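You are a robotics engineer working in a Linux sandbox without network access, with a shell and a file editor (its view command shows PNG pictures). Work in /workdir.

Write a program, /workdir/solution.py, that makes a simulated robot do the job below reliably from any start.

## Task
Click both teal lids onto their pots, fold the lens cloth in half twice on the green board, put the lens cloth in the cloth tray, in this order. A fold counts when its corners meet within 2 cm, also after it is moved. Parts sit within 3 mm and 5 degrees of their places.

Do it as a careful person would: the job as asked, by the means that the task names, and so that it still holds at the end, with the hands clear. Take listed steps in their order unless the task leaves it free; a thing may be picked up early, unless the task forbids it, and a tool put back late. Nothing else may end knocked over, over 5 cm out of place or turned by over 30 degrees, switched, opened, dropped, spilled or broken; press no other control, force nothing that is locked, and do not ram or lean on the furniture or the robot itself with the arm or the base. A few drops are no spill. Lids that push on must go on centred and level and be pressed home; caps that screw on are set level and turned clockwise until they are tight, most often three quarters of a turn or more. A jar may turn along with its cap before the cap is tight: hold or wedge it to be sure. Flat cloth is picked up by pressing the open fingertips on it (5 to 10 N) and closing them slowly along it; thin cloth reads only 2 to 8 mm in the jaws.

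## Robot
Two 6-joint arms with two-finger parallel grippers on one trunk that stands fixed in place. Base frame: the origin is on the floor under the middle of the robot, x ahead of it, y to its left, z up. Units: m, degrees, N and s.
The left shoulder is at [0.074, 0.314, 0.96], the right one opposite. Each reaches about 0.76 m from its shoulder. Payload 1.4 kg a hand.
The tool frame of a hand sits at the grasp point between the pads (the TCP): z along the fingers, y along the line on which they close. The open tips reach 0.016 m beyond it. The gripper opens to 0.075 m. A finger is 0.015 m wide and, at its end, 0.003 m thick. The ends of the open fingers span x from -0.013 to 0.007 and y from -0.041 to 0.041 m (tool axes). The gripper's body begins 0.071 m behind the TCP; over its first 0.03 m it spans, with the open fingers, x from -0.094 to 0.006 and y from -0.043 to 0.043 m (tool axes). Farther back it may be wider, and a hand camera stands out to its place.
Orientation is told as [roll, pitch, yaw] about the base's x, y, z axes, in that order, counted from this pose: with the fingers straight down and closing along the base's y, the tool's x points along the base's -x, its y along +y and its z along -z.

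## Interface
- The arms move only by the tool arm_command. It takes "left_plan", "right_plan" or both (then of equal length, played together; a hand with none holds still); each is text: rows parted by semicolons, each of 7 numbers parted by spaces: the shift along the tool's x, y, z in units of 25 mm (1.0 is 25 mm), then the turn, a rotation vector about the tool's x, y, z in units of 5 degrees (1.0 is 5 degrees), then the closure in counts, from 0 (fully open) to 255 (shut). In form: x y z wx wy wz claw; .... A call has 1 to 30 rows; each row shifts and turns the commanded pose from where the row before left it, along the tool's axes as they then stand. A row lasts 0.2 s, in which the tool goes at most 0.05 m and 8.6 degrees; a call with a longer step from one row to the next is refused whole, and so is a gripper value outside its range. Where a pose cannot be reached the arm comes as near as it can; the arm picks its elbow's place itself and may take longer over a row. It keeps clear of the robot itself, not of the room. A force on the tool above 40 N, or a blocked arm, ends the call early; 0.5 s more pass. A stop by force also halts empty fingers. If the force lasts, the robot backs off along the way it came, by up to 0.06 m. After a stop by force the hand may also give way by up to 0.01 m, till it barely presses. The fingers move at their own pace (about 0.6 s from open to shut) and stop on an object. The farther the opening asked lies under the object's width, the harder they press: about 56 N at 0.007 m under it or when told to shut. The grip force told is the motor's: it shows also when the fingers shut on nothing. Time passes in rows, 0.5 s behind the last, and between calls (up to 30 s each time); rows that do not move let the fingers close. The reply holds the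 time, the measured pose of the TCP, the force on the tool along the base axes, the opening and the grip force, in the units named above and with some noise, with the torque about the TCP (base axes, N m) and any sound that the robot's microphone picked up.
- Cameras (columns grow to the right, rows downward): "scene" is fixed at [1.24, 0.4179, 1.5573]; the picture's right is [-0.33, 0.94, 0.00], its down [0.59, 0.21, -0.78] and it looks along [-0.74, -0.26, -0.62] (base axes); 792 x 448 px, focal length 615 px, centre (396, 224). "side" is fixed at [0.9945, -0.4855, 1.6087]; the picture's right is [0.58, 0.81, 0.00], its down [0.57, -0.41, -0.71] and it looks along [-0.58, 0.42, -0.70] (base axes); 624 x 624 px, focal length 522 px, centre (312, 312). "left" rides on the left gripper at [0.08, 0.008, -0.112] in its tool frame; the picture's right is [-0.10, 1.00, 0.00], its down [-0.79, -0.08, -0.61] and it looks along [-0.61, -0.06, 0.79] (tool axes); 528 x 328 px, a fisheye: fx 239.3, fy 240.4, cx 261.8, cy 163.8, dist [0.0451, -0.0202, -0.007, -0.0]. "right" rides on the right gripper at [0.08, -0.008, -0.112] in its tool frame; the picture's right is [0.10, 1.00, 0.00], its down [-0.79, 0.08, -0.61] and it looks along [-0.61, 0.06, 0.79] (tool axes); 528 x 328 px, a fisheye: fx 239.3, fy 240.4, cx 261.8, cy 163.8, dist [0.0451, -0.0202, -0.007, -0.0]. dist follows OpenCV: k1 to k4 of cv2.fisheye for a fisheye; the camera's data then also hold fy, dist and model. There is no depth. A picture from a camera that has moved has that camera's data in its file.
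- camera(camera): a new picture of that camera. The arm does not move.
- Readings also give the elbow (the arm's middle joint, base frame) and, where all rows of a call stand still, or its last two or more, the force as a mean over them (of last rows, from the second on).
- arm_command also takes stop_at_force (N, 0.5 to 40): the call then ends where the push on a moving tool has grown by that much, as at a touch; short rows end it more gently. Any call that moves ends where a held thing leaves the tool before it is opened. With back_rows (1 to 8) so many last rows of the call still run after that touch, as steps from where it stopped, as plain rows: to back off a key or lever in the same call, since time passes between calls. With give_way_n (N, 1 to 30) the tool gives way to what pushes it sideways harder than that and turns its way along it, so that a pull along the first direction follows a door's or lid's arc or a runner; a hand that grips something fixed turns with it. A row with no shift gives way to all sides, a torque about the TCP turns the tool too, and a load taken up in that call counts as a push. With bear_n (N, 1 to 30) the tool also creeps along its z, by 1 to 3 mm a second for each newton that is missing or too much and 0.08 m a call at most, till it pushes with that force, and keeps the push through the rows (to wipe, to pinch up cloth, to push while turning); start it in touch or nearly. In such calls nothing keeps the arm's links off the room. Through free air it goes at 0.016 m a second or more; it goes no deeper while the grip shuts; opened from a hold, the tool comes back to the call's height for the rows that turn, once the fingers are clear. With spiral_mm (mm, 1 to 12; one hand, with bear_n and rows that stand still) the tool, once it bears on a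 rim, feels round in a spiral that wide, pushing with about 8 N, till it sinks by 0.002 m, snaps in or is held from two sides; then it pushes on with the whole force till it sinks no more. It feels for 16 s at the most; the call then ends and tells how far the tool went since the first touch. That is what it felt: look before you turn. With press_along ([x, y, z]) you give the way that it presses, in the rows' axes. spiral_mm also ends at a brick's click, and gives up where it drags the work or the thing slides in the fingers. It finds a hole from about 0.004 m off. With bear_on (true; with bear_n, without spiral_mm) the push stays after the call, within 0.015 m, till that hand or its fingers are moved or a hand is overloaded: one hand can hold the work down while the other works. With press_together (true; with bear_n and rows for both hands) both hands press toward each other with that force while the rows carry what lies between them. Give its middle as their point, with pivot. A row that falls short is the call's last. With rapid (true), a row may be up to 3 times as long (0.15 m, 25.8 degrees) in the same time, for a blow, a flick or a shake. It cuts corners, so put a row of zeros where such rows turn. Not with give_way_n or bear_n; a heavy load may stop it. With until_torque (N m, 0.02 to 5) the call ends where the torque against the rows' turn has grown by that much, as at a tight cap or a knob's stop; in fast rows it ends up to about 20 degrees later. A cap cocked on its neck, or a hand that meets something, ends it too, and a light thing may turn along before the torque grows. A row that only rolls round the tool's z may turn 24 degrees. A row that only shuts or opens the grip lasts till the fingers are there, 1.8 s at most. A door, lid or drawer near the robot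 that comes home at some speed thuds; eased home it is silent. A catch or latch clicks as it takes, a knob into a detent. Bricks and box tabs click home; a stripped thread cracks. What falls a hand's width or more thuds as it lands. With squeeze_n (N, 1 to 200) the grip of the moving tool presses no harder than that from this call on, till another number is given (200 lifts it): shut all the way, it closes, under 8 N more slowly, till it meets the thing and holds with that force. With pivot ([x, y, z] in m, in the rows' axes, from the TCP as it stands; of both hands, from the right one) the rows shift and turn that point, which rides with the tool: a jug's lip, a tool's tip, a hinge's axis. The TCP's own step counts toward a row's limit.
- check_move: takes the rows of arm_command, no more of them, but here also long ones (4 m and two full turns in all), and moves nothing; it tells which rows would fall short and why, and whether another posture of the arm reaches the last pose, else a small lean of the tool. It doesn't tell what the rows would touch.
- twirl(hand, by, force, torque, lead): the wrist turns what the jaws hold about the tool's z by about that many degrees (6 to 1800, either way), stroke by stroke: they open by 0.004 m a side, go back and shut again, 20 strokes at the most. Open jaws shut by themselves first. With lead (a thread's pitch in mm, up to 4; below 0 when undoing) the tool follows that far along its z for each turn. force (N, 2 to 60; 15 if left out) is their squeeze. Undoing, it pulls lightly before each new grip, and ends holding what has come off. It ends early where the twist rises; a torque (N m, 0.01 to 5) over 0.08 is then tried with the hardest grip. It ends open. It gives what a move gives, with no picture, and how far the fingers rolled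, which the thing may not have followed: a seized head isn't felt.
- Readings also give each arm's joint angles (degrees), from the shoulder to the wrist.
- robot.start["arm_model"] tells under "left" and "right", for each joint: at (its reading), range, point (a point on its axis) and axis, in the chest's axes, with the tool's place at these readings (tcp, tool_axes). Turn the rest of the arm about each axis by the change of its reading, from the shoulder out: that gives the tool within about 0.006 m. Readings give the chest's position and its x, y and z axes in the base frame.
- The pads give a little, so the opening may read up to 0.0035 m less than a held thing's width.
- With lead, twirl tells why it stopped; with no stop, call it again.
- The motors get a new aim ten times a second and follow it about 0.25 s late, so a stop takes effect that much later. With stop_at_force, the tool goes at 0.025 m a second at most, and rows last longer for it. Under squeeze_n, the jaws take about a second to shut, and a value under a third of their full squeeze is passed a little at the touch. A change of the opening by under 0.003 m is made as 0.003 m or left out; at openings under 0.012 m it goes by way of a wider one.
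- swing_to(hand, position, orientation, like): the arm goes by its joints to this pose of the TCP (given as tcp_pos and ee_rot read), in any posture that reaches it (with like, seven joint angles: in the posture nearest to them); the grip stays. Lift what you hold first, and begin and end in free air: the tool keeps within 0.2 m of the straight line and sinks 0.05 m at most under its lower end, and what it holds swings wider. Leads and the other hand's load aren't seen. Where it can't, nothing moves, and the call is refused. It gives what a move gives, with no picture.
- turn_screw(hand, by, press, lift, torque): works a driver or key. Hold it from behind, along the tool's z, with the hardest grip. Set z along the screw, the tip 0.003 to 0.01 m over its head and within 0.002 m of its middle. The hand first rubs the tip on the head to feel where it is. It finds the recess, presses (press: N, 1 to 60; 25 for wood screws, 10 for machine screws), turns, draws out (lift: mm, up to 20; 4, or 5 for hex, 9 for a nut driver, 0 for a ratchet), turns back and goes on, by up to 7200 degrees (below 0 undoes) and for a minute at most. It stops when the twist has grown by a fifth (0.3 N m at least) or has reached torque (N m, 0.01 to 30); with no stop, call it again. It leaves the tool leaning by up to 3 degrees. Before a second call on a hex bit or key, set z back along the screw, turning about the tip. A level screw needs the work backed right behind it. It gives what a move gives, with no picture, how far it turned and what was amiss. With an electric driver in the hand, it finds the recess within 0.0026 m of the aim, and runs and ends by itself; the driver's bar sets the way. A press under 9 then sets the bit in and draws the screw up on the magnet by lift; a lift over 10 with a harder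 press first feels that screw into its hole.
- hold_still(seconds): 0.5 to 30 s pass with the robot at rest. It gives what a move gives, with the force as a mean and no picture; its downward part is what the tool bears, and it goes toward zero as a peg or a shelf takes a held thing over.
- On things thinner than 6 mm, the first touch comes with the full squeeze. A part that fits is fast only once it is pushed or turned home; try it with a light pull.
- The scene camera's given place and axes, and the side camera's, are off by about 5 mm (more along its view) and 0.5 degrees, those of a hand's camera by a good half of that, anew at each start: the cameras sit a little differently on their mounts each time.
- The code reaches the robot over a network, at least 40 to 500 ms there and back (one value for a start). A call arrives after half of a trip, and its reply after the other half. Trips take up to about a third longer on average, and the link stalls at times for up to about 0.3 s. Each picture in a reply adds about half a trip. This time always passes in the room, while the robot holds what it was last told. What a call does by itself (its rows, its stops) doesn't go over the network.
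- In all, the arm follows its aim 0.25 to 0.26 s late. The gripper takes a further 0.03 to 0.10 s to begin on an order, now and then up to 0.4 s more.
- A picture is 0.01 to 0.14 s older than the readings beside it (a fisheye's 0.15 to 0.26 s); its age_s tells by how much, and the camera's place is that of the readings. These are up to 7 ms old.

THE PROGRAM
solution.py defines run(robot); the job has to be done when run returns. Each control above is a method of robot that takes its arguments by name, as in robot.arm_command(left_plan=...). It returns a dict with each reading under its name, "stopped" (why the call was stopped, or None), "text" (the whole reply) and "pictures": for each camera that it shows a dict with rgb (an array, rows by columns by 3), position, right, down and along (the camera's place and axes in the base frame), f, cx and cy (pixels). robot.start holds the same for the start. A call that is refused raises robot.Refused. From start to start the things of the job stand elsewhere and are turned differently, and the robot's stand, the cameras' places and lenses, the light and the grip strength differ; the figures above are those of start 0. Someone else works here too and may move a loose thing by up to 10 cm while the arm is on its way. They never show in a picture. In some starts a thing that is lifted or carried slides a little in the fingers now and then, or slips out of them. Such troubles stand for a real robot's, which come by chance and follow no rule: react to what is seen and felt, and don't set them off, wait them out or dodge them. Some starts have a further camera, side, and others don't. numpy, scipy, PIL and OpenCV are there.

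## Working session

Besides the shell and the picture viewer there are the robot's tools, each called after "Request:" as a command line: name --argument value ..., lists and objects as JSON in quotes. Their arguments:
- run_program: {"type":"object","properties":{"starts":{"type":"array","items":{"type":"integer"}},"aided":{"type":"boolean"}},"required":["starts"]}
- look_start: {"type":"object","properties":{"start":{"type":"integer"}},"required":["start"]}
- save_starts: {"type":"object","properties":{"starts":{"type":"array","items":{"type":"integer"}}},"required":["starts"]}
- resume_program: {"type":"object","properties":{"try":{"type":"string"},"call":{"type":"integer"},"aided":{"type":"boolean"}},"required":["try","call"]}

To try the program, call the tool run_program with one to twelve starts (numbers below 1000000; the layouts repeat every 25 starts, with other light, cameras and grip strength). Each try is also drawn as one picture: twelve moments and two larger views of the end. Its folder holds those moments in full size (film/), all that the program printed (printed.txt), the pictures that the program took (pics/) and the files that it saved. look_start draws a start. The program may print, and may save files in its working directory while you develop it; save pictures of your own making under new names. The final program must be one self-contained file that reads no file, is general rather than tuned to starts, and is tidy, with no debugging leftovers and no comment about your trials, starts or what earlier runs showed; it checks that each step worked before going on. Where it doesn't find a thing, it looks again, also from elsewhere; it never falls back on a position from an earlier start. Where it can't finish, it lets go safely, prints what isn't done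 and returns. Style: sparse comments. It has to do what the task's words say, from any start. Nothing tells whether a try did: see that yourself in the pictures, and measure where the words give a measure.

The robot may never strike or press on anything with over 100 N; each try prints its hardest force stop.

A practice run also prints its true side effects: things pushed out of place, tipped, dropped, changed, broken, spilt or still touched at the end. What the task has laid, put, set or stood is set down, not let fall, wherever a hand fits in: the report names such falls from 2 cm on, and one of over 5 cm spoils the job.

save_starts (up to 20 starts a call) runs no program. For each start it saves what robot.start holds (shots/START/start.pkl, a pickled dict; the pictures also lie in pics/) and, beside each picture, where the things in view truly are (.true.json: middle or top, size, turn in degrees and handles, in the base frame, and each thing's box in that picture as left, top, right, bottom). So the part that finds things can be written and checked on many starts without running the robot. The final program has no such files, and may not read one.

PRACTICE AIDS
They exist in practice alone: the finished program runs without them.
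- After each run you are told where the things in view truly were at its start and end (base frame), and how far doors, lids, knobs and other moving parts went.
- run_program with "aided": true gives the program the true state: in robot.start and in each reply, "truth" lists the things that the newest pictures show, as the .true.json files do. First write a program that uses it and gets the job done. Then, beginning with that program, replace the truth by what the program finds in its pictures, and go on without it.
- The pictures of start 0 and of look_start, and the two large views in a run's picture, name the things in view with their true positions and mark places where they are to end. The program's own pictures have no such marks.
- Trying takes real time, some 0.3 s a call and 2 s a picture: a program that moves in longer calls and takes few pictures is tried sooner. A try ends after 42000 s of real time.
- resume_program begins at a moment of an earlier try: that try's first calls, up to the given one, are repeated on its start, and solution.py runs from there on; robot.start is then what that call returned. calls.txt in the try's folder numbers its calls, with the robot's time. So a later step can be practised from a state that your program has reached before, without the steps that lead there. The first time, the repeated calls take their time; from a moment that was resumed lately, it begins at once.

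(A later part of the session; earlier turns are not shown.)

```bash
cd /workdir; cat dev/src/h_run.py; sed -n 1,420p dev/src/f_cloth.py
```

```text
# ---------------------------------------------------------------- the job

def prepare(arms):
    """Find the board, and learn from its edge where the hands and the cameras truly are."""
    arms.park(*HANDS)
    board = search(arms, "right", RIGHT_PLACES[1::-1], rough_board, "the green board")
    for _ in range(3):
        board, agreed = calibrate(arms, board)
        if agreed:
            break
    return board


def run(robot):
    arms, work = Arms(robot), None
    to_do = ["clicking both lids onto their pots", "folding the cloth twice and laying it in its tray"]
    try:
        board = prepare(arms)
        work = Lids(arms, board)
        work.run()
        print(f"Done: {to_do.pop(0)}.")
        work = Cloth(arms, board, work.pressed)
        work.run()
        print(f"Done: {to_do.pop(0)}.")
    except (Trouble, robot.Refused) as trouble:
        print(f"Stopped because {trouble}. Not done: {'; '.join(to_do)}.")
        with suppress(Trouble, robot.Refused):
            if work:
                work.set_down()
    with suppress(robot.Refused):
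        arms.park(*HANDS)


# ---------------------------------------------------------------- handling the cloth

RIGHT_PLACES = [(0.45, -0.35), (0.5, -0.1), (0.42, -0.55), (0.62, -0.35)]


def leaning(hand, p, yaw, tilt=0.0, roll=0.0):
    """Pose with the fingertips at p and about these angles, leaning outward no more than reach asks."""
    out = heading(hand, p)
    R = rot_z(np.clip(wrap(yaw - out), -100, 100)) @ rot_x(-roll) @ aim(0, tilt)
    poses = [with_tip_at(p, rot_z(out) @ rot_y(-lean) @ R) for lean in np.r_[0:100:2.5, 0:-40:-2.5]]
    return max(poses, key=lambda pose: min(leeway(hand, *pose), 4))


def touching(p, R):
    """Pose in which the lowest edge of the fingers' ends lies at p."""
    return p - R @ (TIP + vec(np.clip(-R[2, 0] * 0.07, -0.01, 0.01), 0, 0)), R


def rolled(p, yaw, roll, tilt):
    """Pose of the left hand with the fingers leaning right of that yaw by roll, or by more if reach asks."""
    poses = [with_tip_at(p, rot_z(yaw) @ rot_x(-lean) @ aim(0, tilt)) for lean in np.arange(roll, 61, 2.5)]
    return max(poses, key=lambda pose: min(leeway("left", *pose), 3))


def least_tilt(hand, xy, yaw, most):
    for tilt in np.arange(0, most + 1, 2.5):
        if all(leeway(hand, *touching(at(xy, z), aim(yaw, tilt))) > 1 for z in (TABLE_Z, BOARD_Z + 0.03)):
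            return tilt
    return np.inf


class Handling:
    """Pinches, carries and lays the cloth. A hand's pull is the bearing along which the cloth leaves it."""

    ROLL, TILT = 40, 36

    def __init__(self, arms, board, pots=()):
        self.arms, self.board, self.pots = arms, board, pots
        self.attempt, self.chance = 0, np.random.default_rng(0)
        self.held = {}  # For each hand that holds, its yaw less its pull.
        self.slants = {}  # For a hand that has to keep out of the other's way, its tilt and roll.
        self.shape = self.view = None

    def see(self, hand=None, near=None, level=None):
        """The outline in the scene camera's picture, and in one that a free hand takes from above."""
        arms = self.arms
        maps = [cloth_map(arms.look("scene"), self.board, level)]
        if hand:
            near = Shape(maps).middle if near is None else near
            arms.reach({hand: (*overhead(arms, hand, at(near, BOARD_Z), 0.35), 0.06)})
            self.view = arms.look(hand)
            maps.append(cloth_map(self.view, self.board, level))
        self.shape = Shape(maps)
        return self.shape

    def locate(self):
        for hand, places in (("right", RIGHT_PLACES), ("left", LEFT_PLACES)):
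            for view in views(self.arms, hand, places):
                with suppress(Trouble):
                    return Shape([cloth_map(view, self.board)]).middle
            self.arms.park(hand)
        raise Trouble("the cloth could not be found")

    def see_again(self, hand):
        return Shape([cloth_map(self.arms.look(hand), self.board)], self.shape)

    def spot(self, x, y, height):
        return at(self.board.place((x, y)), BOARD_Z + height)

    def holds(self, hand):
        return self.arms.width(hand) > 0.0005

    def check(self, stopped=None):
        if stopped or not all(self.holds(hand) for hand in self.held):
            raise Trouble(stopped or "the cloth is not in the fingers")

    def shut(self, hands, force):
        """Press the open fingertips on the cloth and close them slowly."""
        arms = self.arms
        for rows in (5, 1, 1):
            arms.press({hand: -force * UP for hand in hands}, pace=2)
            if not arms.grip({hand: 0.0 for hand in hands}, rows, squeeze_n=200):
                break
            arms.opening.update({hand: arms.width(hand) for hand in hands})
        arms.relax(*hands)

    def footing(self, shape, xy, yaw, width, margin):
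        """The nearest place where both open fingertips come down on cloth and on one level."""
        steps = np.mgrid[-8:9, -8:9].reshape(2, -1).T * 0.004
        for step in steps[np.argsort(norm(steps))]:
            toes = xy + step + np.outer((-1, 1), toward(yaw + 90)) * (width / 2 - 0.003)
            beyond = self.board.beyond(toes)
            if shape.depth(toes).min() > margin and (beyond.max() < -0.005 or beyond.min() > 0.008):
                return xy + step
        raise Trouble("the cloth is not where it was")

    def level_grip(self, hand, xy, ridges, turn=0.0):
        """Place, yaw and tilt for level jaws that pinch up a ridge along one of these bearings and can then turn."""
        out = heading(hand, xy)
        yaws = np.add.outer(ridges, np.arange(-180, 180, 7.5))
        costs = (2 * np.abs(wrap(yaws - np.c_[ridges], 180)) + np.maximum(np.abs(wrap(yaws + turn - out)) - 90, 0)
                 + np.abs(wrap(yaws - out)) / 20 + 5 * np.c_[:len(ridges)])
        grips = ((xy, wrap(yaw), least_tilt(hand, xy, yaw, most))
                 for most in (40, 47.5) for yaw in yaws.ravel()[np.argsort(costs.ravel())])
        for grip in islice((grip for grip in grips if grip[2] < np.inf), 12):
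            if self.arms.fits({hand: [touching(at(xy, BOARD_Z), aim(*grip[1:]))]}):
                return grip
        return None

    def hover(self, grips, width):
        self.check(self.arms.reach({hand: (*leaning(hand, at(xy, BOARD_Z + 0.08), yaw, tilt), width)
                                    for hand, (xy, yaw, tilt) in grips.items()}))

    def above(self, grips, rise):
        return {hand: touching(at(xy, self.board.height(xy) + rise), aim(yaw, tilt))
                for hand, (xy, yaw, tilt) in grips.items()}

    def rise_to(self, grips, rise, **options):
        return self.arms.move({hand: [pose] for hand, pose in self.above(grips, rise).items()}, **options)

    def alight(self, grips):
        self.check(self.rise_to(grips, 0.018, step=0.03, rest=1))
        self.arms.settle(self.above(grips, 0.015), 0.0015, 2)
        self.rise_to(grips, 0.003, step=0.008)

    def nip(self, grips, force):
        """Come down on the cloth, pinch up a ridge and lift it a little."""
        self.alight(grips)
        before = {h: mm(self.arms.pose(h)[0] - self.above(grips, 0)[h][0]) for h in grips}  # DEBUG
        self.shut(grips, force)
        offs = {h: mm(self.arms.pose(h)[0] - self.above(grips, 0)[h][0]) for h in grips}  # DEBUG
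        self.rise_to(grips, 0.025, step=0.012, rest=1)
        for h in grips: log(self, 'pinch', h[0], 'yaw', round(grips[h][1]), 'tilt', grips[h][2], 'off', before[h], offs[h], 'w', self.arms.width(h))  # DEBUG

    @staticmethod
    def drift(shape, mark):
        """How far from its mark the shape has a corner; nothing if it has none there."""
        shift = min((tip.place - mark for tip in shape.tips()), key=norm, default=np.ones(2))
        return shift * (norm(shift) < 0.03)

    def sighted(self, hand, grip, mark, width, margin=0.002, trust=1.0):
        """The grip, put right by where the hovering hand sees the corner that it goes by."""
        shape, (xy, yaw, tilt) = self.see_again(hand), grip
        return self.footing(shape, xy + trust * self.drift(shape, mark), yaw, width, margin), yaw, tilt

    def pinch(self, hand, grip, mark, pull, width=0.04):
        """A light press takes the top layer alone; each further try presses harder, and a little farther in."""
        if not grip:
            raise Trouble("the cloth is out of reach")
        xy, yaw, tilt = grip
        for force, margin, nudge, thickest in ((3.5, 0.002, 0, 0.005), (6, 0.005, 0.005, 0.005),
                                               (8.5, 0.009, -0.005, 0.02), (10.5, 0.013, 0, 0.02)):
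            self.hover({hand: grip}, width)
            self.nip({hand: self.sighted(hand, (xy + nudge * toward(yaw + 90), yaw, tilt), mark, width, margin)}, force)
            # A thick bunch holds worse than a plain ridge.
            if 0.0009 < self.arms.width(hand) < thickest:
                self.held[hand] = yaw - pull
                return
            self.arms.grip({hand: width}, 2)
        raise Trouble("the cloth would not be pinched up")

    def take_ridge(self, grips, pulls, width):
        """Pinch up one ridge, which runs from hand to hand."""
        for force in (9.5, 11, 12):
            free = {hand: grip for hand, grip in grips.items() if hand not in self.held}
            self.nip(free, force)
            self.held.update({hand: grips[hand][1] - pulls[hand] for hand in free if self.holds(hand)})
            if len(self.held) == 2:
                self.slants = {hand: (grip[2], 0) for hand, grip in grips.items()}
                return
            self.arms.grip({hand: width for hand in free if hand not in self.held}, 2)
        raise Trouble("the cloth would not be pinched up")

    def pull(self, hand):
        return bearing(self.arms.aimed(hand)[1][:, 1]) - 90 - self.held[hand]

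    def pose(self, hand, p, pull):
        return leaning(hand, p, pull + self.held[hand], *self.slants.get(hand, ()))

    def let_go(self, *hands, back=(0, 0), width=0.03):
        """Open, draw the fingers back and up out of the cloth, and park."""
        arms = self.arms
        arms.grip({hand: width for hand in hands}, 3)
        arms.move({hand: [(*self.pose(hand, arms.tip(hand) + at(back, rise), self.pull(hand)), opening)
                          for rise, opening in ((0.015, width), (0.04, 0.045), (0.08, 0.045))]
                   for hand in hands}, step=0.025)
        for hand in hands:
            del self.held[hand]
            self.slants.pop(hand, None)
        arms.park(*hands)

    def drape(self, hand, turn=0.0, aside=0.0):
        """Hang the cloth from one hand and draw it out to the right over the board."""
        arms, depth, length = self.arms, np.clip(0.47 - self.board.centre[0], -0.09, -0.06), 0.43
        first = np.clip(0.14 - 0.5 * self.board.centre[1], 0.14, 0.23) + aside
        last = first - length - 0.05 if hand == "right" else -0.12
        here, yaw = arms.tip(hand), self.pull(hand) + self.held[hand]
        start = self.spot(depth, first, length + 0.06)
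        arms.go(hand, *(leaning(hand, at(here + (start - here) * t, max(z, here[2])), yaw)
                        for t, z in ((0, 0.88), (0.15, 1.05), (0.4, start[2]))), step=0.03)
        yaw = np.clip(wrap(self.board.yaw + 90 + self.held[hand] + turn), -45, 70 if hand == "right" else 20)
        arms.swing({hand: leaning(hand, start, yaw)}, rest=3)
        path = [self.spot(depth, first + y * (last - first), 0.02 + z * length)
                for y, z in ((0, 1), (0.15, 0.88), (0.4, 0.7), (0.6, 0.48), (0.8, 0.25), (1, 0))]
        return arms.go(hand, *(leaning(hand, p, yaw) for p in path), step=0.03, rest=1)

    def set_down(self):
        """Lay whatever is still held on the board, and clear the hands."""
        arms = self.arms
        self.held = {hand: self.held.get(hand, 0.0) for hand in HANDS if arms.opening[hand] == 0 and self.holds(hand)}
        for hand in HANDS:
            if hand not in self.held:
                p, R = arms.aimed(hand)
                arms.go(hand, (p, R, 0.03), (at(p, max(p[2], 0.87)), R, 0.06))
                self.slants.pop(hand, None)
                arms.park(hand)
        if len(self.held) == 2:
            self.let_go("left")
        for hand in list(self.held):
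            tip = arms.tip(hand)
            # Cloth that lies mostly at the table's edge would slide off it.
            if (tip[2] > BOARD_Z + 0.03 or self.board.local(tip)[1] > BOARD_HALF[1] + 0.01
                    or self.board.local(self.shape.middle)[0] < -0.085):
                self.drape(hand)
                self.free_corner = -90
            arms.go(hand, self.pose(hand, at(arms.tip(hand), BOARD_Z + 0.015), self.pull(hand)), step=0.02)
            self.let_go(hand)

    def poses(self, path, span):
        """path holds the places midway between the hands, and the bearings from the right one to the left."""
        return {hand: [self.pose(hand, p + sense * at(toward(line), 0) * span / 2, line + 90 + 90 * sense) for p, line in path]
                for hand, sense in zip(HANDS, (1, -1))}

    def carry_both(self, path, span, rest=0):
        self.check(self.arms.move(self.poses(path, span), step=0.03, rest=rest))

    def lift(self, length, span, depth, aside):
        middle, way, yaw = self.middle(), bearing(self.arms.tip("left") - self.arms.tip("right")), self.board.yaw + 90
        self.carry_both([(middle + 0.25 * length * UP, way), (middle + 0.75 * length * UP, way + 0.3 * wrap(yaw - way)),
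                         (self.spot(depth, aside, length + 0.04), yaw)], span)

    def stretch(self):
        """Draw the hands apart till the taut cloth holds them back; that opens folds that its weight does not."""
        arms, first, asked = self.arms, self.span(), 0.0
        apart = at(toward(self.board.yaw + 90), 0) / 2
        spans = [mm(first)]  # DEBUG
        while first + asked - self.span() < 0.02 and self.span() < 0.385:
            self.check(arms.shift({"left": 0.016 * apart, "right": -0.016 * apart}))
            asked += 0.016
            spans.append(mm(self.span()))  # DEBUG
        back = first + asked - self.span() - 0.004
        log(self, 'stretch', spans)  # DEBUG
        span = self.span()
        self.check(arms.shift({"left": -back * apart, "right": back * apart}))
        return span

    def lay(self, length, end, span, aside):
        """Trail the hanging cloth over the board toward the robot, till the hands are at that depth."""
        far, yaw = min(end + 1.3 * (length + 0.03), 0.17), self.board.yaw + 90
        self.carry_both([(self.spot(far, aside, length + 0.03), yaw)], span, rest=3)
        self.carry_both([(self.spot(far + (end - far) * part, aside, height), yaw)
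                         for part, height in np.linspace((0.08, length), (1, 0.01), 5)], span, rest=1)

    def middle(self):
        return (self.arms.tip("left") + self.arms.tip("right")) / 2

    def span(self):
        return norm(self.arms.tip("left") - self.arms.tip("right"))

    def pat(self, box, insets):
        """Press down the far corners of a box, each hand the one on its side."""
        arms = self.arms

        def poses(inset, rise):
            spots = {hand: at(box.place((box.half - inset) * (1, side)), BOARD_Z + rise) for hand, side in zip(HANDS, (1, -1))}
            return {hand: (*touching(p, leaning(hand, p, heading(hand, p))[1]), 0.014) for hand, p in spots.items()}

        self.check(arms.reach(poses(insets[0], 0.1)))
        for inset in insets:
            arms.move({hand: [poses(inset, 0.04)[hand], poses(inset, 0.004)[hand]] for hand in HANDS}, step=0.015, rest=1)
            arms.settle(poses(inset, 0.002), 0.001, 1)
            arms.press({hand: -3 * UP for hand in HANDS})
            arms.relax(*HANDS)
            arms.move({hand: [pose] for hand, pose in poses(inset, 0.05).items()}, step=0.017)
        arms.park(*HANDS)

    def knead(self, box, level, first):
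        """A creased top corner stands up. Buckle the cloth behind it the other way, and smooth it out again."""
        arms, width, corner, inward = self.arms, 0.036, box.place(box.half * (1, -1)), toward(box.yaw + 135)
        hand = "left" if corner[1] > 0 else "right"
        grip = self.level_grip(hand, corner + 0.04 * inward, [box.yaw + 45])
        if not grip:
            return
        self.hover({hand: grip}, width)
        corner = corner + self.drift(self.see_again(hand), corner)

        def pose(depth, rise):
            return touching(at(corner + (depth + width / 2) * inward, level + rise), aim(*grip[1:]))

        for depth, narrowed in ((first, 0.02), (0.7 * first, 0.024), (0.036, width)):
            self.check(arms.go(hand, pose(depth + 0.012, 0.032), step=0.03, rest=1))
            arms.settle({hand: pose(depth + 0.012, 0.03)}, 0.0015, 1)
            arms.go(hand, pose(depth + 0.01, 0.022), pose(depth, 0.012), pose(depth, 0.004), step=0.008)
            arms.press({hand: -3.5 * UP}, pace=2)
            off = mm(arms.pose(hand)[0] - pose(depth, 0)[0])  # DEBUG
            for opening in (narrowed, width):
                arms.grip({hand: opening}, 4)
                if opening < width: arms.look(hand)  # DEBUG
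            arms.relax(hand)
            arms.go(hand, pose(depth, 0.035), step=0.015)
            note(self, 'hang', 'knead', hand[0], grip[2], off)  # DEBUG
        arms.go(hand, leaning(hand, at(corner, level + 0.1), *grip[1:]))
        arms.park(hand)

    def inspect(self, hand, box, level):
        """Look closely into the four stacked corners, for one that stands up or lies beside the others."""
        arms, corner = self.arms, box.place(box.half * (1, -1))
        beside = corner + 0.04 * toward(box.yaw + 45)
        high, low = (leaning(hand, at(beside, BOARD_Z + rise), min(box.yaw + 110, heading(hand, beside) + 95), 20)
                     for rise in (0.12, 0.04))
        self.check(arms.reach({hand: (*high, 0.012)}) or arms.go(hand, low, step=0.02))
        faults = corner_faults(arms.look(hand), corner, level + 0.003, box.yaw + 135)
        log(self, 'closeup', *mm(faults))  # DEBUG
        arms.go(hand, high)
        arms.park(hand)
        return faults

    def close_corners(self, hand, box, level, widest):
        for allowed, depth in ((0.015, 0.021), (0.018, 0.028), (0.018, None)):
            excess, shortfall = self.inspect(hand, box, level)
            if shortfall < allowed and excess < widest:
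                return
            if shortfall < allowed or not depth:
                raise Trouble("the corners do not meet")
            self.knead(box, level, depth)

    def take_faces(self, x, thickest):
        """Bring one finger under what juts over the board's left edge, and close the other on top of it."""
        arms, hand, width = self.arms, "left", 0.045
        x = min([x] + [pot[0] - 0.06 for pot in self.board.local(np.array(self.pots)) if pot[1] < 0.32])

        def pose(out, z, opening=width):
            p = at(self.board.place((x, BOARD_HALF[1] + out)), TABLE_Z + z)
            R = rolled(p, self.board.yaw, self.ROLL, self.TILT)[1]
            return (*touching(p - R[:, 1] * opening / 2, R), opening)

        self.check(arms.swing({hand: pose(0.028, 0.11)}) or arms.go(hand, pose(0.028, 0.02), rest=1))
        arms.settle({hand: pose(0.028, 0.015)}, 0.001, 2)
        arms.go(hand, pose(0.028, 0.003), step=0.006)
        arms.press({hand: -2 * UP})
        z = (arms.pose(hand)[0] - pose(0.028, 0)[0])[2] + 0.001
        arms.relax(hand)
        for z in z + vec(0, 0.002, 0.004):
            stopped = z > 0.012 or arms.go(hand, pose(0.028, z), pose(0.001, z), step=0.008, rest=1, stop_at_force=12)
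            if not stopped or norm(arms.pose(hand)[0] - pose(0, z)[0]) < 0.006:
                break
        else:
            raise Trouble("the way under the cloth is barred")
        arms.settle({hand: pose(0, z)}, 0.001, 2, stop_at_force=12)
        off = mm(arms.pose(hand)[0] - pose(0, z)[0]); arms.look(hand)  # DEBUG
        arms.go(hand, pose(0, z + 0.013), pose(-0.005, z + 0.016, 0.6 * width), pose(-0.008, z + 0.017, 0.012),
                pose(-0.008, z + 0.017, 0), step=0.005, rest=3)
        arms.grip({hand: 0.0}, squeeze_n=200)
        log(self, 'faces z', mm(z), off, 'w', arms.width(hand)); arms.look(hand)  # DEBUG
        if 0.0013 < arms.width(hand) < thickest:
            self.held[hand] = 0.0
            return True
        arms.grip({hand: 0.02}, 3)
        arms.go(hand, pose(0.03, z + 0.015, 0.03), pose(0.03, 0.11), step=0.012)
        arms.park(hand)
        return False


class Cloth(Handling):
    """Spreads the cloth, folds it twice and lays it in the tray; what goes wrong is begun anew."""

    NEAREST_X, OVERHANG = 0.335, 0.01
    free_corner = None  # The way, on the board, in which a corner is known to lie on top.

    def run(self, tries=24):
        for self.attempt in range(tries):
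            near = self.locate()
            try:
                self.halve(self.spread(near))
                self.quarter()
                again('board')  # DEBUG
                self.put_away()
                again('tray')  # DEBUG
                return
            except Trouble as trouble:
                note(self, 'SLIP', trouble)  # DEBUG
                print(f"Beginning the cloth anew: {trouble}.")
                self.set_down()
                if self.arms.robot.t > LIMIT: return  # DEBUG
        raise Trouble("the cloth would not fold neatly")

    # ------------------------------------------------------------ spreading

    def corner_grip(self, hand, tip):
        """A ridge along one of its edges leaves a corner smooth."""
        sense, pull = 1 if hand == "left" else -1, self.pull_at(hand, tip)
        return self.level_grip(hand, tip.hold, bearing(tip.inward) + vec(45, -45) * sense,
                               self.board.yaw - 90 * sense - pull)

    def by_pots(self, tip):
        return any(norm(tip.hold - pot) < 0.08 for pot in self.pots)

    def pull_at(self, hand, tip):
        return bearing(self.arms.tip(OTHER[hand])[:2] - tip.place if self.held else tip.inward)

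    def pinch_corner(self, hand, tip, grip=None):
        pull, other = self.pull_at(hand, tip), OTHER[hand]
        self.pinch(hand, grip or self.corner_grip(hand, tip), tip.place, pull)
        if other in self.held:
            self.held[other] += self.pull(other) - (pull + 180)

    def trail(self):
        """Draw the cloth out from the right hand, and take the corner that trails with the left."""
```

```bash
cd /workdir; sed -n 420,900p dev/src/f_cloth.py
```

```text
        """Draw the cloth out from the right hand, and take the corner that trails with the left."""
        arms, aside = self.arms, 0.0
        for turn, least in ((0, 62), (-45, 40), (-90, 40)):
            self.check(self.drape("right", turn, aside))
            tip = self.see("left", self.board.place((-0.06, 0.04))).farthest(self.board.yaw + 90)
            note(self, 'trail', tipinfo(self, tip, 'right'))  # DEBUG
            if tip.angle > least and norm(tip.hold - arms.tip("right")[:2]) > 0.22 and self.board.local(tip.hold)[0] > -0.145:
                grip = self.corner_grip("left", tip)
                if grip:
                    return self.pinch_corner("left", tip, grip)
                aside = min(aside + 0.06, 0.1)
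            arms.park("left")
        raise Trouble("no corner came out")

    def next_corner(self):
        """Take a corner that hung low, and so lies far, with the right hand, while the left keeps its hold."""
        way = toward(self.board.yaw - 25)
        for tip in sorted(self.shape.tips(), key=lambda tip: abs(tip.angle - 90) / 1000 - tip.place @ way):
            gap = tip.hold - self.arms.tip("left")[:2]
            if norm(gap) > 0.19 and gap[1] < -0.02 and self.board.local(tip.place)[0] > -0.12:
                grip = self.corner_grip("right", tip)
                if grip:
                    note(self, 'triangle', tipinfo(self, tip, 'left'))  # DEBUG
                    return self.pinch_corner("right", tip, grip)
        raise Trouble("no further corner is in reach")

    def take_far_corners(self):
        """Change to the far corners, if they lie out with a whole edge between them."""
        tips = {hand: self.shape.farthest(self.board.yaw + way) for hand, way in zip(HANDS, (45, -45))}
        edge = tips["left"].place - tips["right"].place
        if abs(norm(edge) - SIDE + 0.01) > 0.04 or self.shape.area < 0.55 * SIDE ** 2 or self.by_pots(tips["left"]):
            return False
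        self.let_go("left")
        self.see("left", self.board.place((0.02, 0.07)))
        for hand, way in zip(HANDS, (-45, -135)):
            note(self, 'far', tipinfo(self, self.shape.farthest(bearing(edge) + way)))  # DEBUG
            self.pinch_corner(hand, self.shape.farthest(bearing(edge) + way))
        return True

    def first_tip(self, hand, near):
        """The corner known to lie free, else a square one near the robot; a new try may begin elsewhere."""
        def cost(tip):
            anew = self.chance.uniform(0, 0.2) + 10 * max(-0.16 - self.board.local(tip.hold)[0], 0)
            return (norm(tip.place) + max(abs(tip.angle - 90) - 15, 0) / 100 + anew * bool(self.attempt)
                    + 10 * max(norm(tip.hold - BASE[hand][:2]) - 0.58, 0) + self.by_pots(tip))

        shape, way, self.free_corner = self.see(hand, near), self.free_corner, None
        return shape.farthest(self.board.yaw + way) if way else min(shape.tips() + [shape.farthest(180)], key=cost)

    def sides(self):
        """For each hand the far corner, a place just within the side's middle and the way in, if the cloth lies open."""
        shape, sides = self.shape, {}
        note(self, 'flat', 'area', round(shape.area / SIDE ** 2, 2), *[tipinfo(self, shape.farthest(self.board.yaw + k)) for k in (45, -45)])  # DEBUG
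        for hand, sense in zip(HANDS, (1, -1)):
            tip = shape.farthest(self.board.yaw + sense * 45)
            side, end = (fit_line(shape.along(tip.index, sense * np.linspace(*run, 30))) for run in ((0.03, 0.16), (-0.03, -0.09)))
            corner = meeting(side, end)
            if shape.area > 0.6 * SIDE ** 2: log(self, 'corner', mm(norm(corner - tip.place)), round(side[1] @ end[1], 2))  # DEBUG
            if shape.area < 0.64 * SIDE ** 2 or norm(corner - tip.place) > 0.024 or abs(side[1] @ end[1]) > 0.3:
                return None
            inward = bearing(side[1]) + sense * 90
            sides[hand] = tip.place, corner + side[1] * SIDE / 2 + 0.023 * toward(inward), inward
        far, middle = (norm(sides["left"][k] - sides["right"][k]) for k in (0, 1))
        log(self, 'across', mm((far, middle + 0.046)))  # DEBUG
        length = norm(sides["left"][0] - self.arms.tip("left")[:2])
        return sides if abs(far - SIDE) < 0.024 and middle > 0.2 and length > 0.222 else None

    def spread(self, near):
        """Each hanging brings out a further corner, till the hands hold two that are neighbours."""
        if self.board.local(near)[1] > 0.15:
            self.arms.park("right")
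            self.pinch_corner("left", self.first_tip("left", near))
            self.check(self.drape("left"))
            self.let_go("left")
            near, self.free_corner = self.locate(), -90
        self.arms.park("left")
        tip = self.first_tip("right", near)
        note(self, 'first', tipinfo(self, tip))  # DEBUG
        self.pinch_corner("right", tip)
        self.trail()
        aside = np.clip(-0.09 - self.board.centre[1], -0.07, -0.01)
        for hop in range(5):
            self.lift(0.28, self.span(), 0, aside)
            span = self.stretch()
            diagonal = span > 0.33
            self.lay(*((0.21, -0.16, span, aside) if diagonal else (0.29, -0.175, span, 0)))
            self.let_go("right")
            self.see("right", self.board.place((0.02, -0.07)))
            self.arms.park("right")
            sides = self.sides()
            if sides:
                self.let_go("left")
                return sides
            if hop < 4 and not diagonal and self.take_far_corners():
                continue
            if hop == 4 or hop and not diagonal:
                self.free_corner = -45
                raise Trouble("the cloth did not spread flat")
            self.next_corner()

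    # ------------------------------------------------------------ folding

    def lane(self):
        """The depth at which the middle of the folded cloth passes in front of the pots' holder."""
        a, b = self.board.local(np.array(self.pots))
        return min((a + b)[0] / 2 - np.abs(unit(a - b)) @ (0.07, 0.03) - SIDE / 4 - 0.008, -0.075)

    def halve(self, sides):
        """Hang the open cloth from the middles of its sides and lay it down doubled."""
        arms, board, width = self.arms, self.board, 0.043
        grips = {hand: self.level_grip(hand, place, [inward], wrap(board.yaw + 90 - inward, 180))
                 for hand, (_, place, inward) in sides.items()}
        self.free_corner = -45
        if not all(grips.values()):
            raise Trouble("the cloth's sides are out of reach")
        self.hover(grips, width)
        grips = {hand: self.sighted(hand, grips[hand], sides[hand][0], width, trust=0.4) for hand in HANDS}
        log(self, 'sides', sideinfo(self, grips))  # DEBUG
        self.take_ridge(grips, {hand: sides[hand][2] for hand in HANDS}, width)
        depth = max(self.NEAREST_X - board.centre[0], self.lane() - SIDE / 4 + 0.015, -0.175)
        span, aside = self.span() + 0.006, BOARD_HALF[1] + self.OVERHANG - SIDE / 2
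        # Laid a second time, the lower layer is rid of the curl that the spreading left in it.
        for count in range(4):
            self.lift(0.14, span, depth + 0.11, aside)
            span = span if count else self.stretch() + 0.002
            self.lay(0.14, depth, span, aside)
            box = Box(self.see(level=PILE_Z).rim, board.yaw)
            excess = board.local(box.centre)[1] + SIDE / 2 - BOARD_HALF[1] - self.OVERHANG
            note(self, 'layed', 'excess', mm(excess), boxinfo(self, box), stripinfo(self, box, box), reachinfo(self))  # DEBUG
            if count and abs(excess) < 0.004:
                break
            aside -= np.clip(excess, -0.015, 0.015)
        even = all(0.136 < self.breadth(hand) < 0.154 for hand in HANDS)
        self.let_go(*HANDS, back=-0.04 * toward(board.yaw), width=0.018)
        if not even:
            raise Trouble("the first fold is off the middle")
        self.pat(self.strip(), (vec(0.04, 0.04), vec(0.018, 0.024)))

    def breadth(self, hand):
        """How far the longer layer reaches from the fingers that hold the fold."""
        x, y = (self.board.local(self.shape.rim) - self.board.local(self.arms.tip(hand))).T
        edge = x[(np.abs(y + (0.025 if hand == "left" else -0.025)) < 0.015) & (x > 0.08)]
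        return np.median(edge) if len(edge) else 0.0

    def strip(self):
        box = Box(self.see("left", level=PILE_Z).rim, self.board.yaw)
        note(self, 'half', boxinfo(self, box), 'jut', mm(self.jutting(box)[1]), stripinfo(self, box, box))  # DEBUG
        if not box.is_like((SIDE / 2, SIDE), 0.014, 0.006) or not 0.004 < self.jutting(box)[1] < 0.024:
            raise Trouble("the first fold is uneven")
        return box

    def jutting(self, box):
        """Depth of the middle of a box's left end, and how far that juts over the board's edge."""
        x, y = self.board.local(box.place((0, box.half[1])))
        return x, y - BOARD_HALF[1]

    def quarter(self):
        """Take the doubled cloth's left end, draw it out till its middle juts over the edge, and turn it back."""
        arms, hand, board = self.arms, "left", self.board
        for inset in (0.05, 0.06, 0.04):
            box = self.strip()
            x = self.jutting(box)[0]
            if self.take_faces(x + box.half[0] - inset, 0.0035):
                break
        else:
            raise Trouble("the fingers did not get under the cloth")
        half, (aside, reach) = box.half[1], box.local(arms.tip(hand))
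        outward, lane = at(toward(board.yaw + 90), 0), min(self.lane(), x) + aside
        tip = self.spot(lane, BOARD_HALF[1] + 0.09, 0.018)
        self.check(arms.go(hand, rolled(self.spot(lane, BOARD_HALF[1] + 0.005, 0.02), board.yaw, self.ROLL, self.TILT), step=0.012))
        for part in (0.9, 1, 1):
            self.check(arms.go(hand, rolled(tip, board.yaw, self.ROLL, self.TILT), step=0.02, rest=1))
            arms.settle({hand: rolled(tip, board.yaw, self.ROLL, self.TILT)}, 0.002, 1)
            rim = self.see("right" if part == 1 else None, board.place((lane - aside, 0.1)), PILE_Z).rim
            box = Box(rim[board.local(rim)[:, 1] < BOARD_HALF[1] - 0.04], board.yaw)
            end = box.place((0, -box.half[1]))
            draw = BOARD_HALF[1] + self.OVERHANG + 0.004 - SIDE / 2 - board.local(end)[1]
            note(self, 'drawn', mm(board.local(end)), round(box.yaw - board.yaw), mm(2 * box.half[0]), mm(box.ragged), 'tip', mm(board.local(arms.tip(hand))))  # DEBUG
            if draw < 0.003 and part == 1:
                break
            tip = tip + part * max(draw, 0) * outward
        arms.park("right")
        fold = Board(end + half * toward(box.yaw + 90), box.yaw)
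        log(self, 'reaches', mm((aside, reach)), mm(fold.local(arms.tip(hand))), 'half', mm(half))  # DEBUG
        if norm(fold.local(arms.tip(hand)) - (aside, reach)) > 0.02 or fold.local(arms.tip(hand))[1] < 0.127:
            raise Trouble("the cloth was drawn out of shape")
        self.flip(fold, *fold.local(arms.tip(hand)) - (0, 0.001))
        box = self.packet(fold.place((0, -SIDE / 4)), 0.016, 0.009)
        arms.park(hand)
        self.close_corners("right", box, BOARD_Z, 0.012)

    def packet(self, near, slack, ragged, level=PILE_Z):
        box = Box(self.see("left", near, level).rim, self.board.yaw)
        note(self, 'quarter' if level == PILE_Z else 'tray', boxinfo(self, box), 'jut', mm(self.jutting(box)[1]))  # DEBUG
        if not box.is_like(SIDE / 2, slack, ragged):
            raise Trouble("the folded cloth is not square")
        return box

    def flip(self, fold, aside, reach):
        arms, hand = self.arms, "left"
        # Fingers that cannot lean over at the end lay the cloth out farther.
        reach -= 0.011 * (0.42 - rolled(at(fold.place((aside, -reach)), BOARD_Z + 0.02), fold.yaw, -25, self.TILT)[1][2, 1])
        path = [rolled(at(fold.place((aside, -y * reach)), BOARD_Z + z * reach), fold.yaw, roll, self.TILT) for y, z, roll in (
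            (-0.84, 0.27, 20), (-0.55, 0.45, -3), (-0.22, 0.7, -12), (0.08, 0.85, -15),
            (0.38, 0.8, -20), (0.63, 0.6, -22), (0.85, 0.35, -25), (1, 0.15, -25))]
        self.check(arms.go(hand, *path, step=0.02, rest=1))
        arms.settle({hand: path[-1]}, 0.002, 2)
        note(self, 'laid', 'off', mm(fold.local(arms.tip(hand)) - (aside, -reach)), 'reach', mm(reach), 'roll', round(np.degrees(np.arcsin(path[-1][1][2, 1]))) * -1, cams=('scene', hand))  # DEBUG
        p, R = arms.aimed(hand)
        arms.follow({hand: [(p - at(toward(fold.yaw + 90), -abs(R[2, 1])) * w / 2, R, w) for w in (0.01, 0.02, 0.03)]})
        del self.held[hand]
        arms.go(hand, (arms.aimed(hand)[0] - 0.04 * R[:, 2], R), rolled(arms.tip(hand) + 0.09 * UP, fold.yaw, 10, self.TILT), step=0.015)

    # ------------------------------------------------------------ putting away

    def take_packet(self):
        for aside in (-0.008, -0.018, 0.002):
            if self.take_faces(self.jutting(self.packet(self.shape.middle, 0.011, 0.0055))[0] + aside, 0.006):
                return
        raise Trouble("the fingers did not get under the cloth")

    def drag_in(self, tray):
        """Draw the cloth flat past the pots and over the rim; hung up, it would curl and fan out."""
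        arms, hand, board = self.arms, "left", self.board
        x = board.local(arms.tip(hand))[0]
        lane = min(x, self.lane() - 0.008)
        legs = [[(self.spot((x + lane) / 2, 0.19, 0.03), board.yaw + 15), (self.spot(lane, 0.23, 0.03), board.yaw + 10), (self.spot(lane, 0.3, 0.035), board.yaw)],
                [(at(tray.place((0, -0.12)), tray.floor + 0.05), tray.yaw), (at(tray.place((0, -0.04)), tray.floor + 0.045), tray.yaw)],
                [(at(tray.place((0, 0.04)), tray.floor + 0.035), tray.yaw), (at(tray.place((0, 0.075)), tray.floor + 0.025), tray.yaw)]]
        for leg, roll in zip(legs, (40, 40, 30)):
            self.check(arms.go(hand, *(rolled(p, yaw, roll, self.TILT) for p, yaw in leg), step=0.02, rest=1))
            arms.settle({hand: rolled(*leg[-1], roll, self.TILT)}, 0.003, 2)
        note(self, 'laid', mm(tray.local(arms.tip(hand))), cams=[hand])  # DEBUG
        arms.grip({hand: 0.02}, 3)
        del self.held[hand]
        p, R = arms.aimed(hand)
        out = p - 0.03 * R[:, 2], R
        clear = leaning(hand, out[0] + 0.1 * UP, tray.yaw)
        arms.go(hand, out, (*between(out, clear, 0.4), 0.05), (*clear, FULL_WIDTH), step=0.012)

    def put_away(self):
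        arms = self.arms
        tray = search(arms, "left", LEFT_PLACES[::-1], find_tray, "the cloth tray")
        self.take_packet()
        self.drag_in(tray)
        box = self.packet(tray.centre, 0.016, 0.007, tray.floor + 0.006)
        log(self, 'in tray', mm(tray.local(box.centre)), 'out', mm(tray.beyond(self.shape.rim).max()))  # DEBUG
        arms.park("left")
        if tray.beyond(box.place(box.rim)).max() > 0.005:
            raise Trouble("the cloth is not wholly in the tray")
        self.close_corners("left", box, tray.floor, 0.0095)
```

```bash
cd /workdir; ls runs/189_start7014/pics | grep png | wc -l; ls runs/189_start7014/pics | grep png | sed -n 40,110p | tr '\n' ' '; echo; sed -n 300,320p runs/189_start7014/calls.txt | cut -c1-200; cat dev/src/d_see.py; cat dev/x; cat dev/fin
```

```text
347
1091_left.png 1095_left.png 1107_left.png 1127_scene.png 1131_right.png 113_left.png 1143_scene.png 1145_scene.png 1149_right.png 1153_right.png 1165_right.png 1177_right.png 1188_scene.png 1192_left.png 1197_scene.png 1201_left.png 1206_scene.png 1210_left.png 1214_left.png 1238_scene.png 1240_scene.png 1244_right.png 1248_right.png 1259_scene.png 1263_left.png 1268_scene.png 1272_left.png 1276_left.png 1288_left.png 129_scene.png 1311_scene.png 1315_right.png 1327_scene.png 1329_scene.png 132_left.png 1333_right.png 1337_right.png 1348_scene.png 1352_left.png 1356_left.png 1377_scene.png 1381_right.png 1386_right.png 1404_scene.png 1408_right.png 140_scene.png 1420_scene.png 1422_scene.png 1426_right.png 142_scene.png 1430_right.png 1442_scene.png 1446_left.png 144_scene.png 1451_scene.png 1455_left.png 1460_scene.png 1464_left.png 1473_scene.png 1475_scene.png 1479_right.png 1483_right.png 148_right.png 1495_scene.png 1499_left.png 1504_scene.png 1508_left.png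 1512_left.png 1531_scene.png 1535_right.png 153_right.png 
300 515.2 s arm_command
301 516.5 s arm_command
302 518.9 s arm_command
303 530.1 s arm_command
304 531.1 s arm_command
305 532.2 s arm_command
306 533.4 s arm_command
307 534.4 s arm_command
308 536.4 s arm_command
309 537.8 s arm_command
310 540.1 s arm_command
311 541.7 s arm_command
312 542.7 s arm_command
313 543.9 s arm_command
314 545.2 s arm_command
315 546.2 s arm_command
316 548.2 s arm_command
317 549.5 s arm_command
318 551.1 s arm_command
319 552.7 s arm_command
320 553.7 s arm_command


# ---------------------------------------------------------------- seeing the cloth

SIDE, PILE_Z = 0.318, BOARD_Z + 0.003
TOP = Plan((0.2, -0.76), (0.86, 0.76), 0.002)


def cloth_map(view, board, level=None):
    """Cells of TOP that a picture shows as cloth, and those that it shows as bare board or wood."""
    beyond = board.beyond(TOP.xy)
    image, seen = TOP.draw(view, view.smooth(0.6), level or board.height(TOP.xy) + 0.002)
    r, g, b = image.transpose(2, 0, 1)
    tint = np.dstack([r - (g + b) / 2, 0.866 * (g - b)]) / (image.max(-1) + 8)[..., None]
    hue, strength = np.degrees(np.arctan2(tint[..., 1], tint[..., 0])), norm(tint)
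    glare = r > 244
    warm = seen & (hue > 20) & (hue < 66) & (strength > 0.2)
    if not warm.any():
        return warm, warm

    def usual(cells, otherwise):
        return np.median(tint[cells], 0) if cells.sum() > 200 else otherwise

    def off(colour, palest, deepest):
        share = np.clip(tint @ colour / (colour @ colour), palest, deepest)
        return norm(tint - share[..., None] * colour)

    def blueness(t):
        return (1 - t[..., 0] - t[..., 1] / 1.732) / (1.01 - t[..., 0] + t[..., 1] / 1.732)

    wood = usual(warm & (beyond > 0.01) & (strength < np.quantile(strength[warm], 0.97)) & (
        np.abs(board.local(TOP.xy)[..., 0]) < 0.3), 0.38 * toward(36))
    yellow = usual(opened(warm & (hue > bearing(wood) + 4) & (strength > norm(wood) + 0.1), 2),
                   0.58 * toward(bearing(wood) + 11))
    from_cloth, from_wood = off(yellow, 0.55, 1.4), off(wood, 0.1, 1.7)
    on_board = (hue > 20) & (hue < 72) & (strength > 0.17)
    on_wood = (from_cloth < 0.09) & np.where(glare, blueness(tint) < blueness(0.6 * yellow + 0.4 * wood), from_cloth < from_wood)
    cloth = seen & np.where(beyond < -0.005, on_board, on_wood)
    light = r / np.quantile(r[warm], 0.8)
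    # Pale yellow counts as cloth only beside full yellow.
    sure = opened(cloth & (light > 0.4) & ((strength > 0.78 * norm(yellow)) | (beyond < -0.005)), 2)
    cloth &= (light > 0.4) & (ndimage.distance_transform_edt(~sure) * TOP.cell < 0.04)
    green = (hue > 80) & (strength > 0.1) & (beyond < 0.005) & (g > 40)
    return cloth, seen & ~cloth & (green | (from_wood < 0.06) & (light > 0.55) & (strength > 0.12) & (beyond > -0.005))


class Shape:
    """The cloth's outline from above; what any picture shows as bare is left out, and what none shows is as before."""

    def __init__(self, maps, before=None):
        cloth, bare = (np.any(parts, 0) for parts in zip(*maps))
        if before is not None:
            cloth |= before.mask
        parts = blobs(opened(ndimage.binary_fill_holes(closed(opened(cloth & ~bare, 2), 2)), 2), 0.004 / TOP.cell ** 2)
        if not parts:
            raise Trouble("the cloth could not be found")
        self.mask = parts[0]
        self.area = self.mask.sum() * TOP.cell ** 2
        self.middle = TOP.xy[self.mask].mean(0)
        points = ndimage.gaussian_filter1d(TOP.place(outline(self.mask)), 1.2, axis=0, mode="wrap")[::-1]
        run = np.r_[0, np.cumsum(norm(np.diff(points, axis=0)))]
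        self.rim = np.c_[tuple(np.interp(np.arange(0, run[-1], TOP.cell), run, points[:, k]) for k in (0, 1))]

    def depth(self, xy):
        """How far within the outline these places lie."""
        contour = self.rim.astype(np.float32)
        return np.array([cv2.pointPolygonTest(contour, tuple(map(float, p)), True) for p in np.reshape(xy, (-1, 2))])

    def along(self, index, lengths):
        return self.rim[np.round(index + lengths / TOP.cell).astype(int) % len(self.rim)]

    def tips(self):
        ahead, behind = (unit(np.roll(self.rim, k, 0) - self.rim) for k in (-12, 12))
        convex = ahead[:, 0] * behind[:, 1] > ahead[:, 1] * behind[:, 0]
        sharp = np.where(convex, (ahead * behind).sum(1), -1)
        peaks = (sharp == ndimage.maximum_filter1d(sharp, 21, mode="wrap")) & (sharp > -0.7)
        return [Tip(self.rim, i) for i in np.flatnonzero(peaks)]

    def farthest(self, way):
        """The tip that lies farthest along that bearing, or the outline's end where it is blunt."""
        end = Tip(self.rim, np.argmax(self.rim @ toward(way)))
        return max(self.tips() + [end], key=lambda tip: tip.place @ toward(way) - 0.02 * (tip is end))


def fit_line(points):
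    """A point of the line through these points, and its direction from the first to the last."""
    middle = points.mean(0)
    way = np.linalg.svd(points - middle, full_matrices=False)[2][0]
    return middle, way * np.sign(way @ (points[-1] - points[0]))


def meeting(a, b):
    return a[0] + a[1] * ((b[0] - a[0]) @ across(b[1])) / (a[1] @ across(b[1]) + 1e-9)


class Tip:
    """A point of the outline, with its angle, the way into the cloth and the place to take hold of it."""

    def __init__(self, rim, index):
        self.index = index
        sides = [rim[(index + sense * np.arange(len(rim) // 2)) % len(rim)] for sense in (1, -1)]
        lines = [fit_line(side[4:20]) for side in sides]
        ways = [line[1] for line in lines]
        self.angle = np.degrees(np.arccos(np.clip(ways[0] @ ways[1], -1, 1)))
        self.inward = unit(ways[0] + ways[1])
        self.place = meeting(*lines) if norm(meeting(*lines) - rim[index]) < 0.01 else rim[index]
        self.hold = self.place + 0.033 * self.inward


class Box(Board):
    """The rectangle that fits most of an outline, with its yaw near the given one."""

    def __init__(self, rim, yaw):
        angle = cv2.minAreaRect((rim * 1000).astype(np.float32))[2]
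        super().__init__((0, 0), yaw + wrap(angle - yaw, 90))
        low, high = self.local(rim).min(0), self.local(rim).max(0)

        def misses(x):
            self.centre, self.half, self.yaw = x[:2], x[2:4], 300 * x[4]
            return self.beyond(rim)

        guess = np.r_[self.place((low + high) / 2), (high - low) / 2 - 0.003, self.yaw / 300]
        self.ragged = np.quantile(np.abs(misses(least_squares(misses, guess, loss="soft_l1", f_scale=0.001).x)), 0.9)
        self.rim = self.local(rim)

    def is_like(self, size, slack, ragged):
        return np.abs(2 * self.half - size).max() < slack and self.ragged < ragged


def corner_faults(view, corner, level, inward):
    """How much wider than square the folded cloth's corner is, and how far behind it the top layer is seen to end."""
    plan = Plan(corner - 0.08, corner + 0.08, 0.0007)
    image, seen = plan.draw(view, view.smooth(0.8), level)
    r, g, b = image.transpose(2, 0, 1)
    way, aside = Board(corner, inward).local(plan.xy).transpose(2, 0, 1)
    yellow, within = (g - b) / (r + 8), np.hypot(way - 0.05, aside) < 0.015
    parts = blobs(opened(seen & (r > g) & (yellow > 0.5 * np.median(yellow[within])), 3), 1000)
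    cloth = ndimage.binary_fill_holes(max(parts, key=lambda part: part[within].sum(), default=within))
    tip = cloth & (way < way[cloth].min() + 0.006)
    if abs(way[tip].min()) > 0.03:
        raise Trouble("the cloth is not where it was")
    way -= way[tip].min()
    cut = aside[cloth & (np.abs(way - 0.02) < plan.cell)]
    steps = np.hypot(*np.gradient(np.log(r + g + 2 * b + 10), 1000 * plan.cell))
    edges = ndimage.binary_erosion(cloth, iterations=5) & (way < 0.045) & (steps > 0.1)
    lines = cut.mean() + np.linspace(-0.008, 0.008, 9)
    return np.ptp(cut) - 0.04, np.median([way[edges & (np.abs(aside - line) < plan.cell)].max(initial=0) for line in lines])
#!/bin/bash
cd /workdir/dev; printf 'def run(robot):\n    global LIMIT\n    arms,board=begin(robot); cl=Cloth(arms,board); %s\n' "$1" > src/e_p.py; ./b $2 e_p.py
#!/bin/bash
# the final file, without the development lines
cd /workdir/dev/src; cat a_geo.py b_robot.py c_lids.py d_see.py f_cloth.py h_run.py | grep -v '# DEBUG$' > /workdir/solution.py; python3 -m py_compile /workdir/solution.py && echo built final; python3 -m pyflakes /workdir/solution.py 2>/dev/null; grep -nE "\b(mm|note|log|say|again|LIMIT)\(" /workdir/solution.py | grep -v np.log
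```

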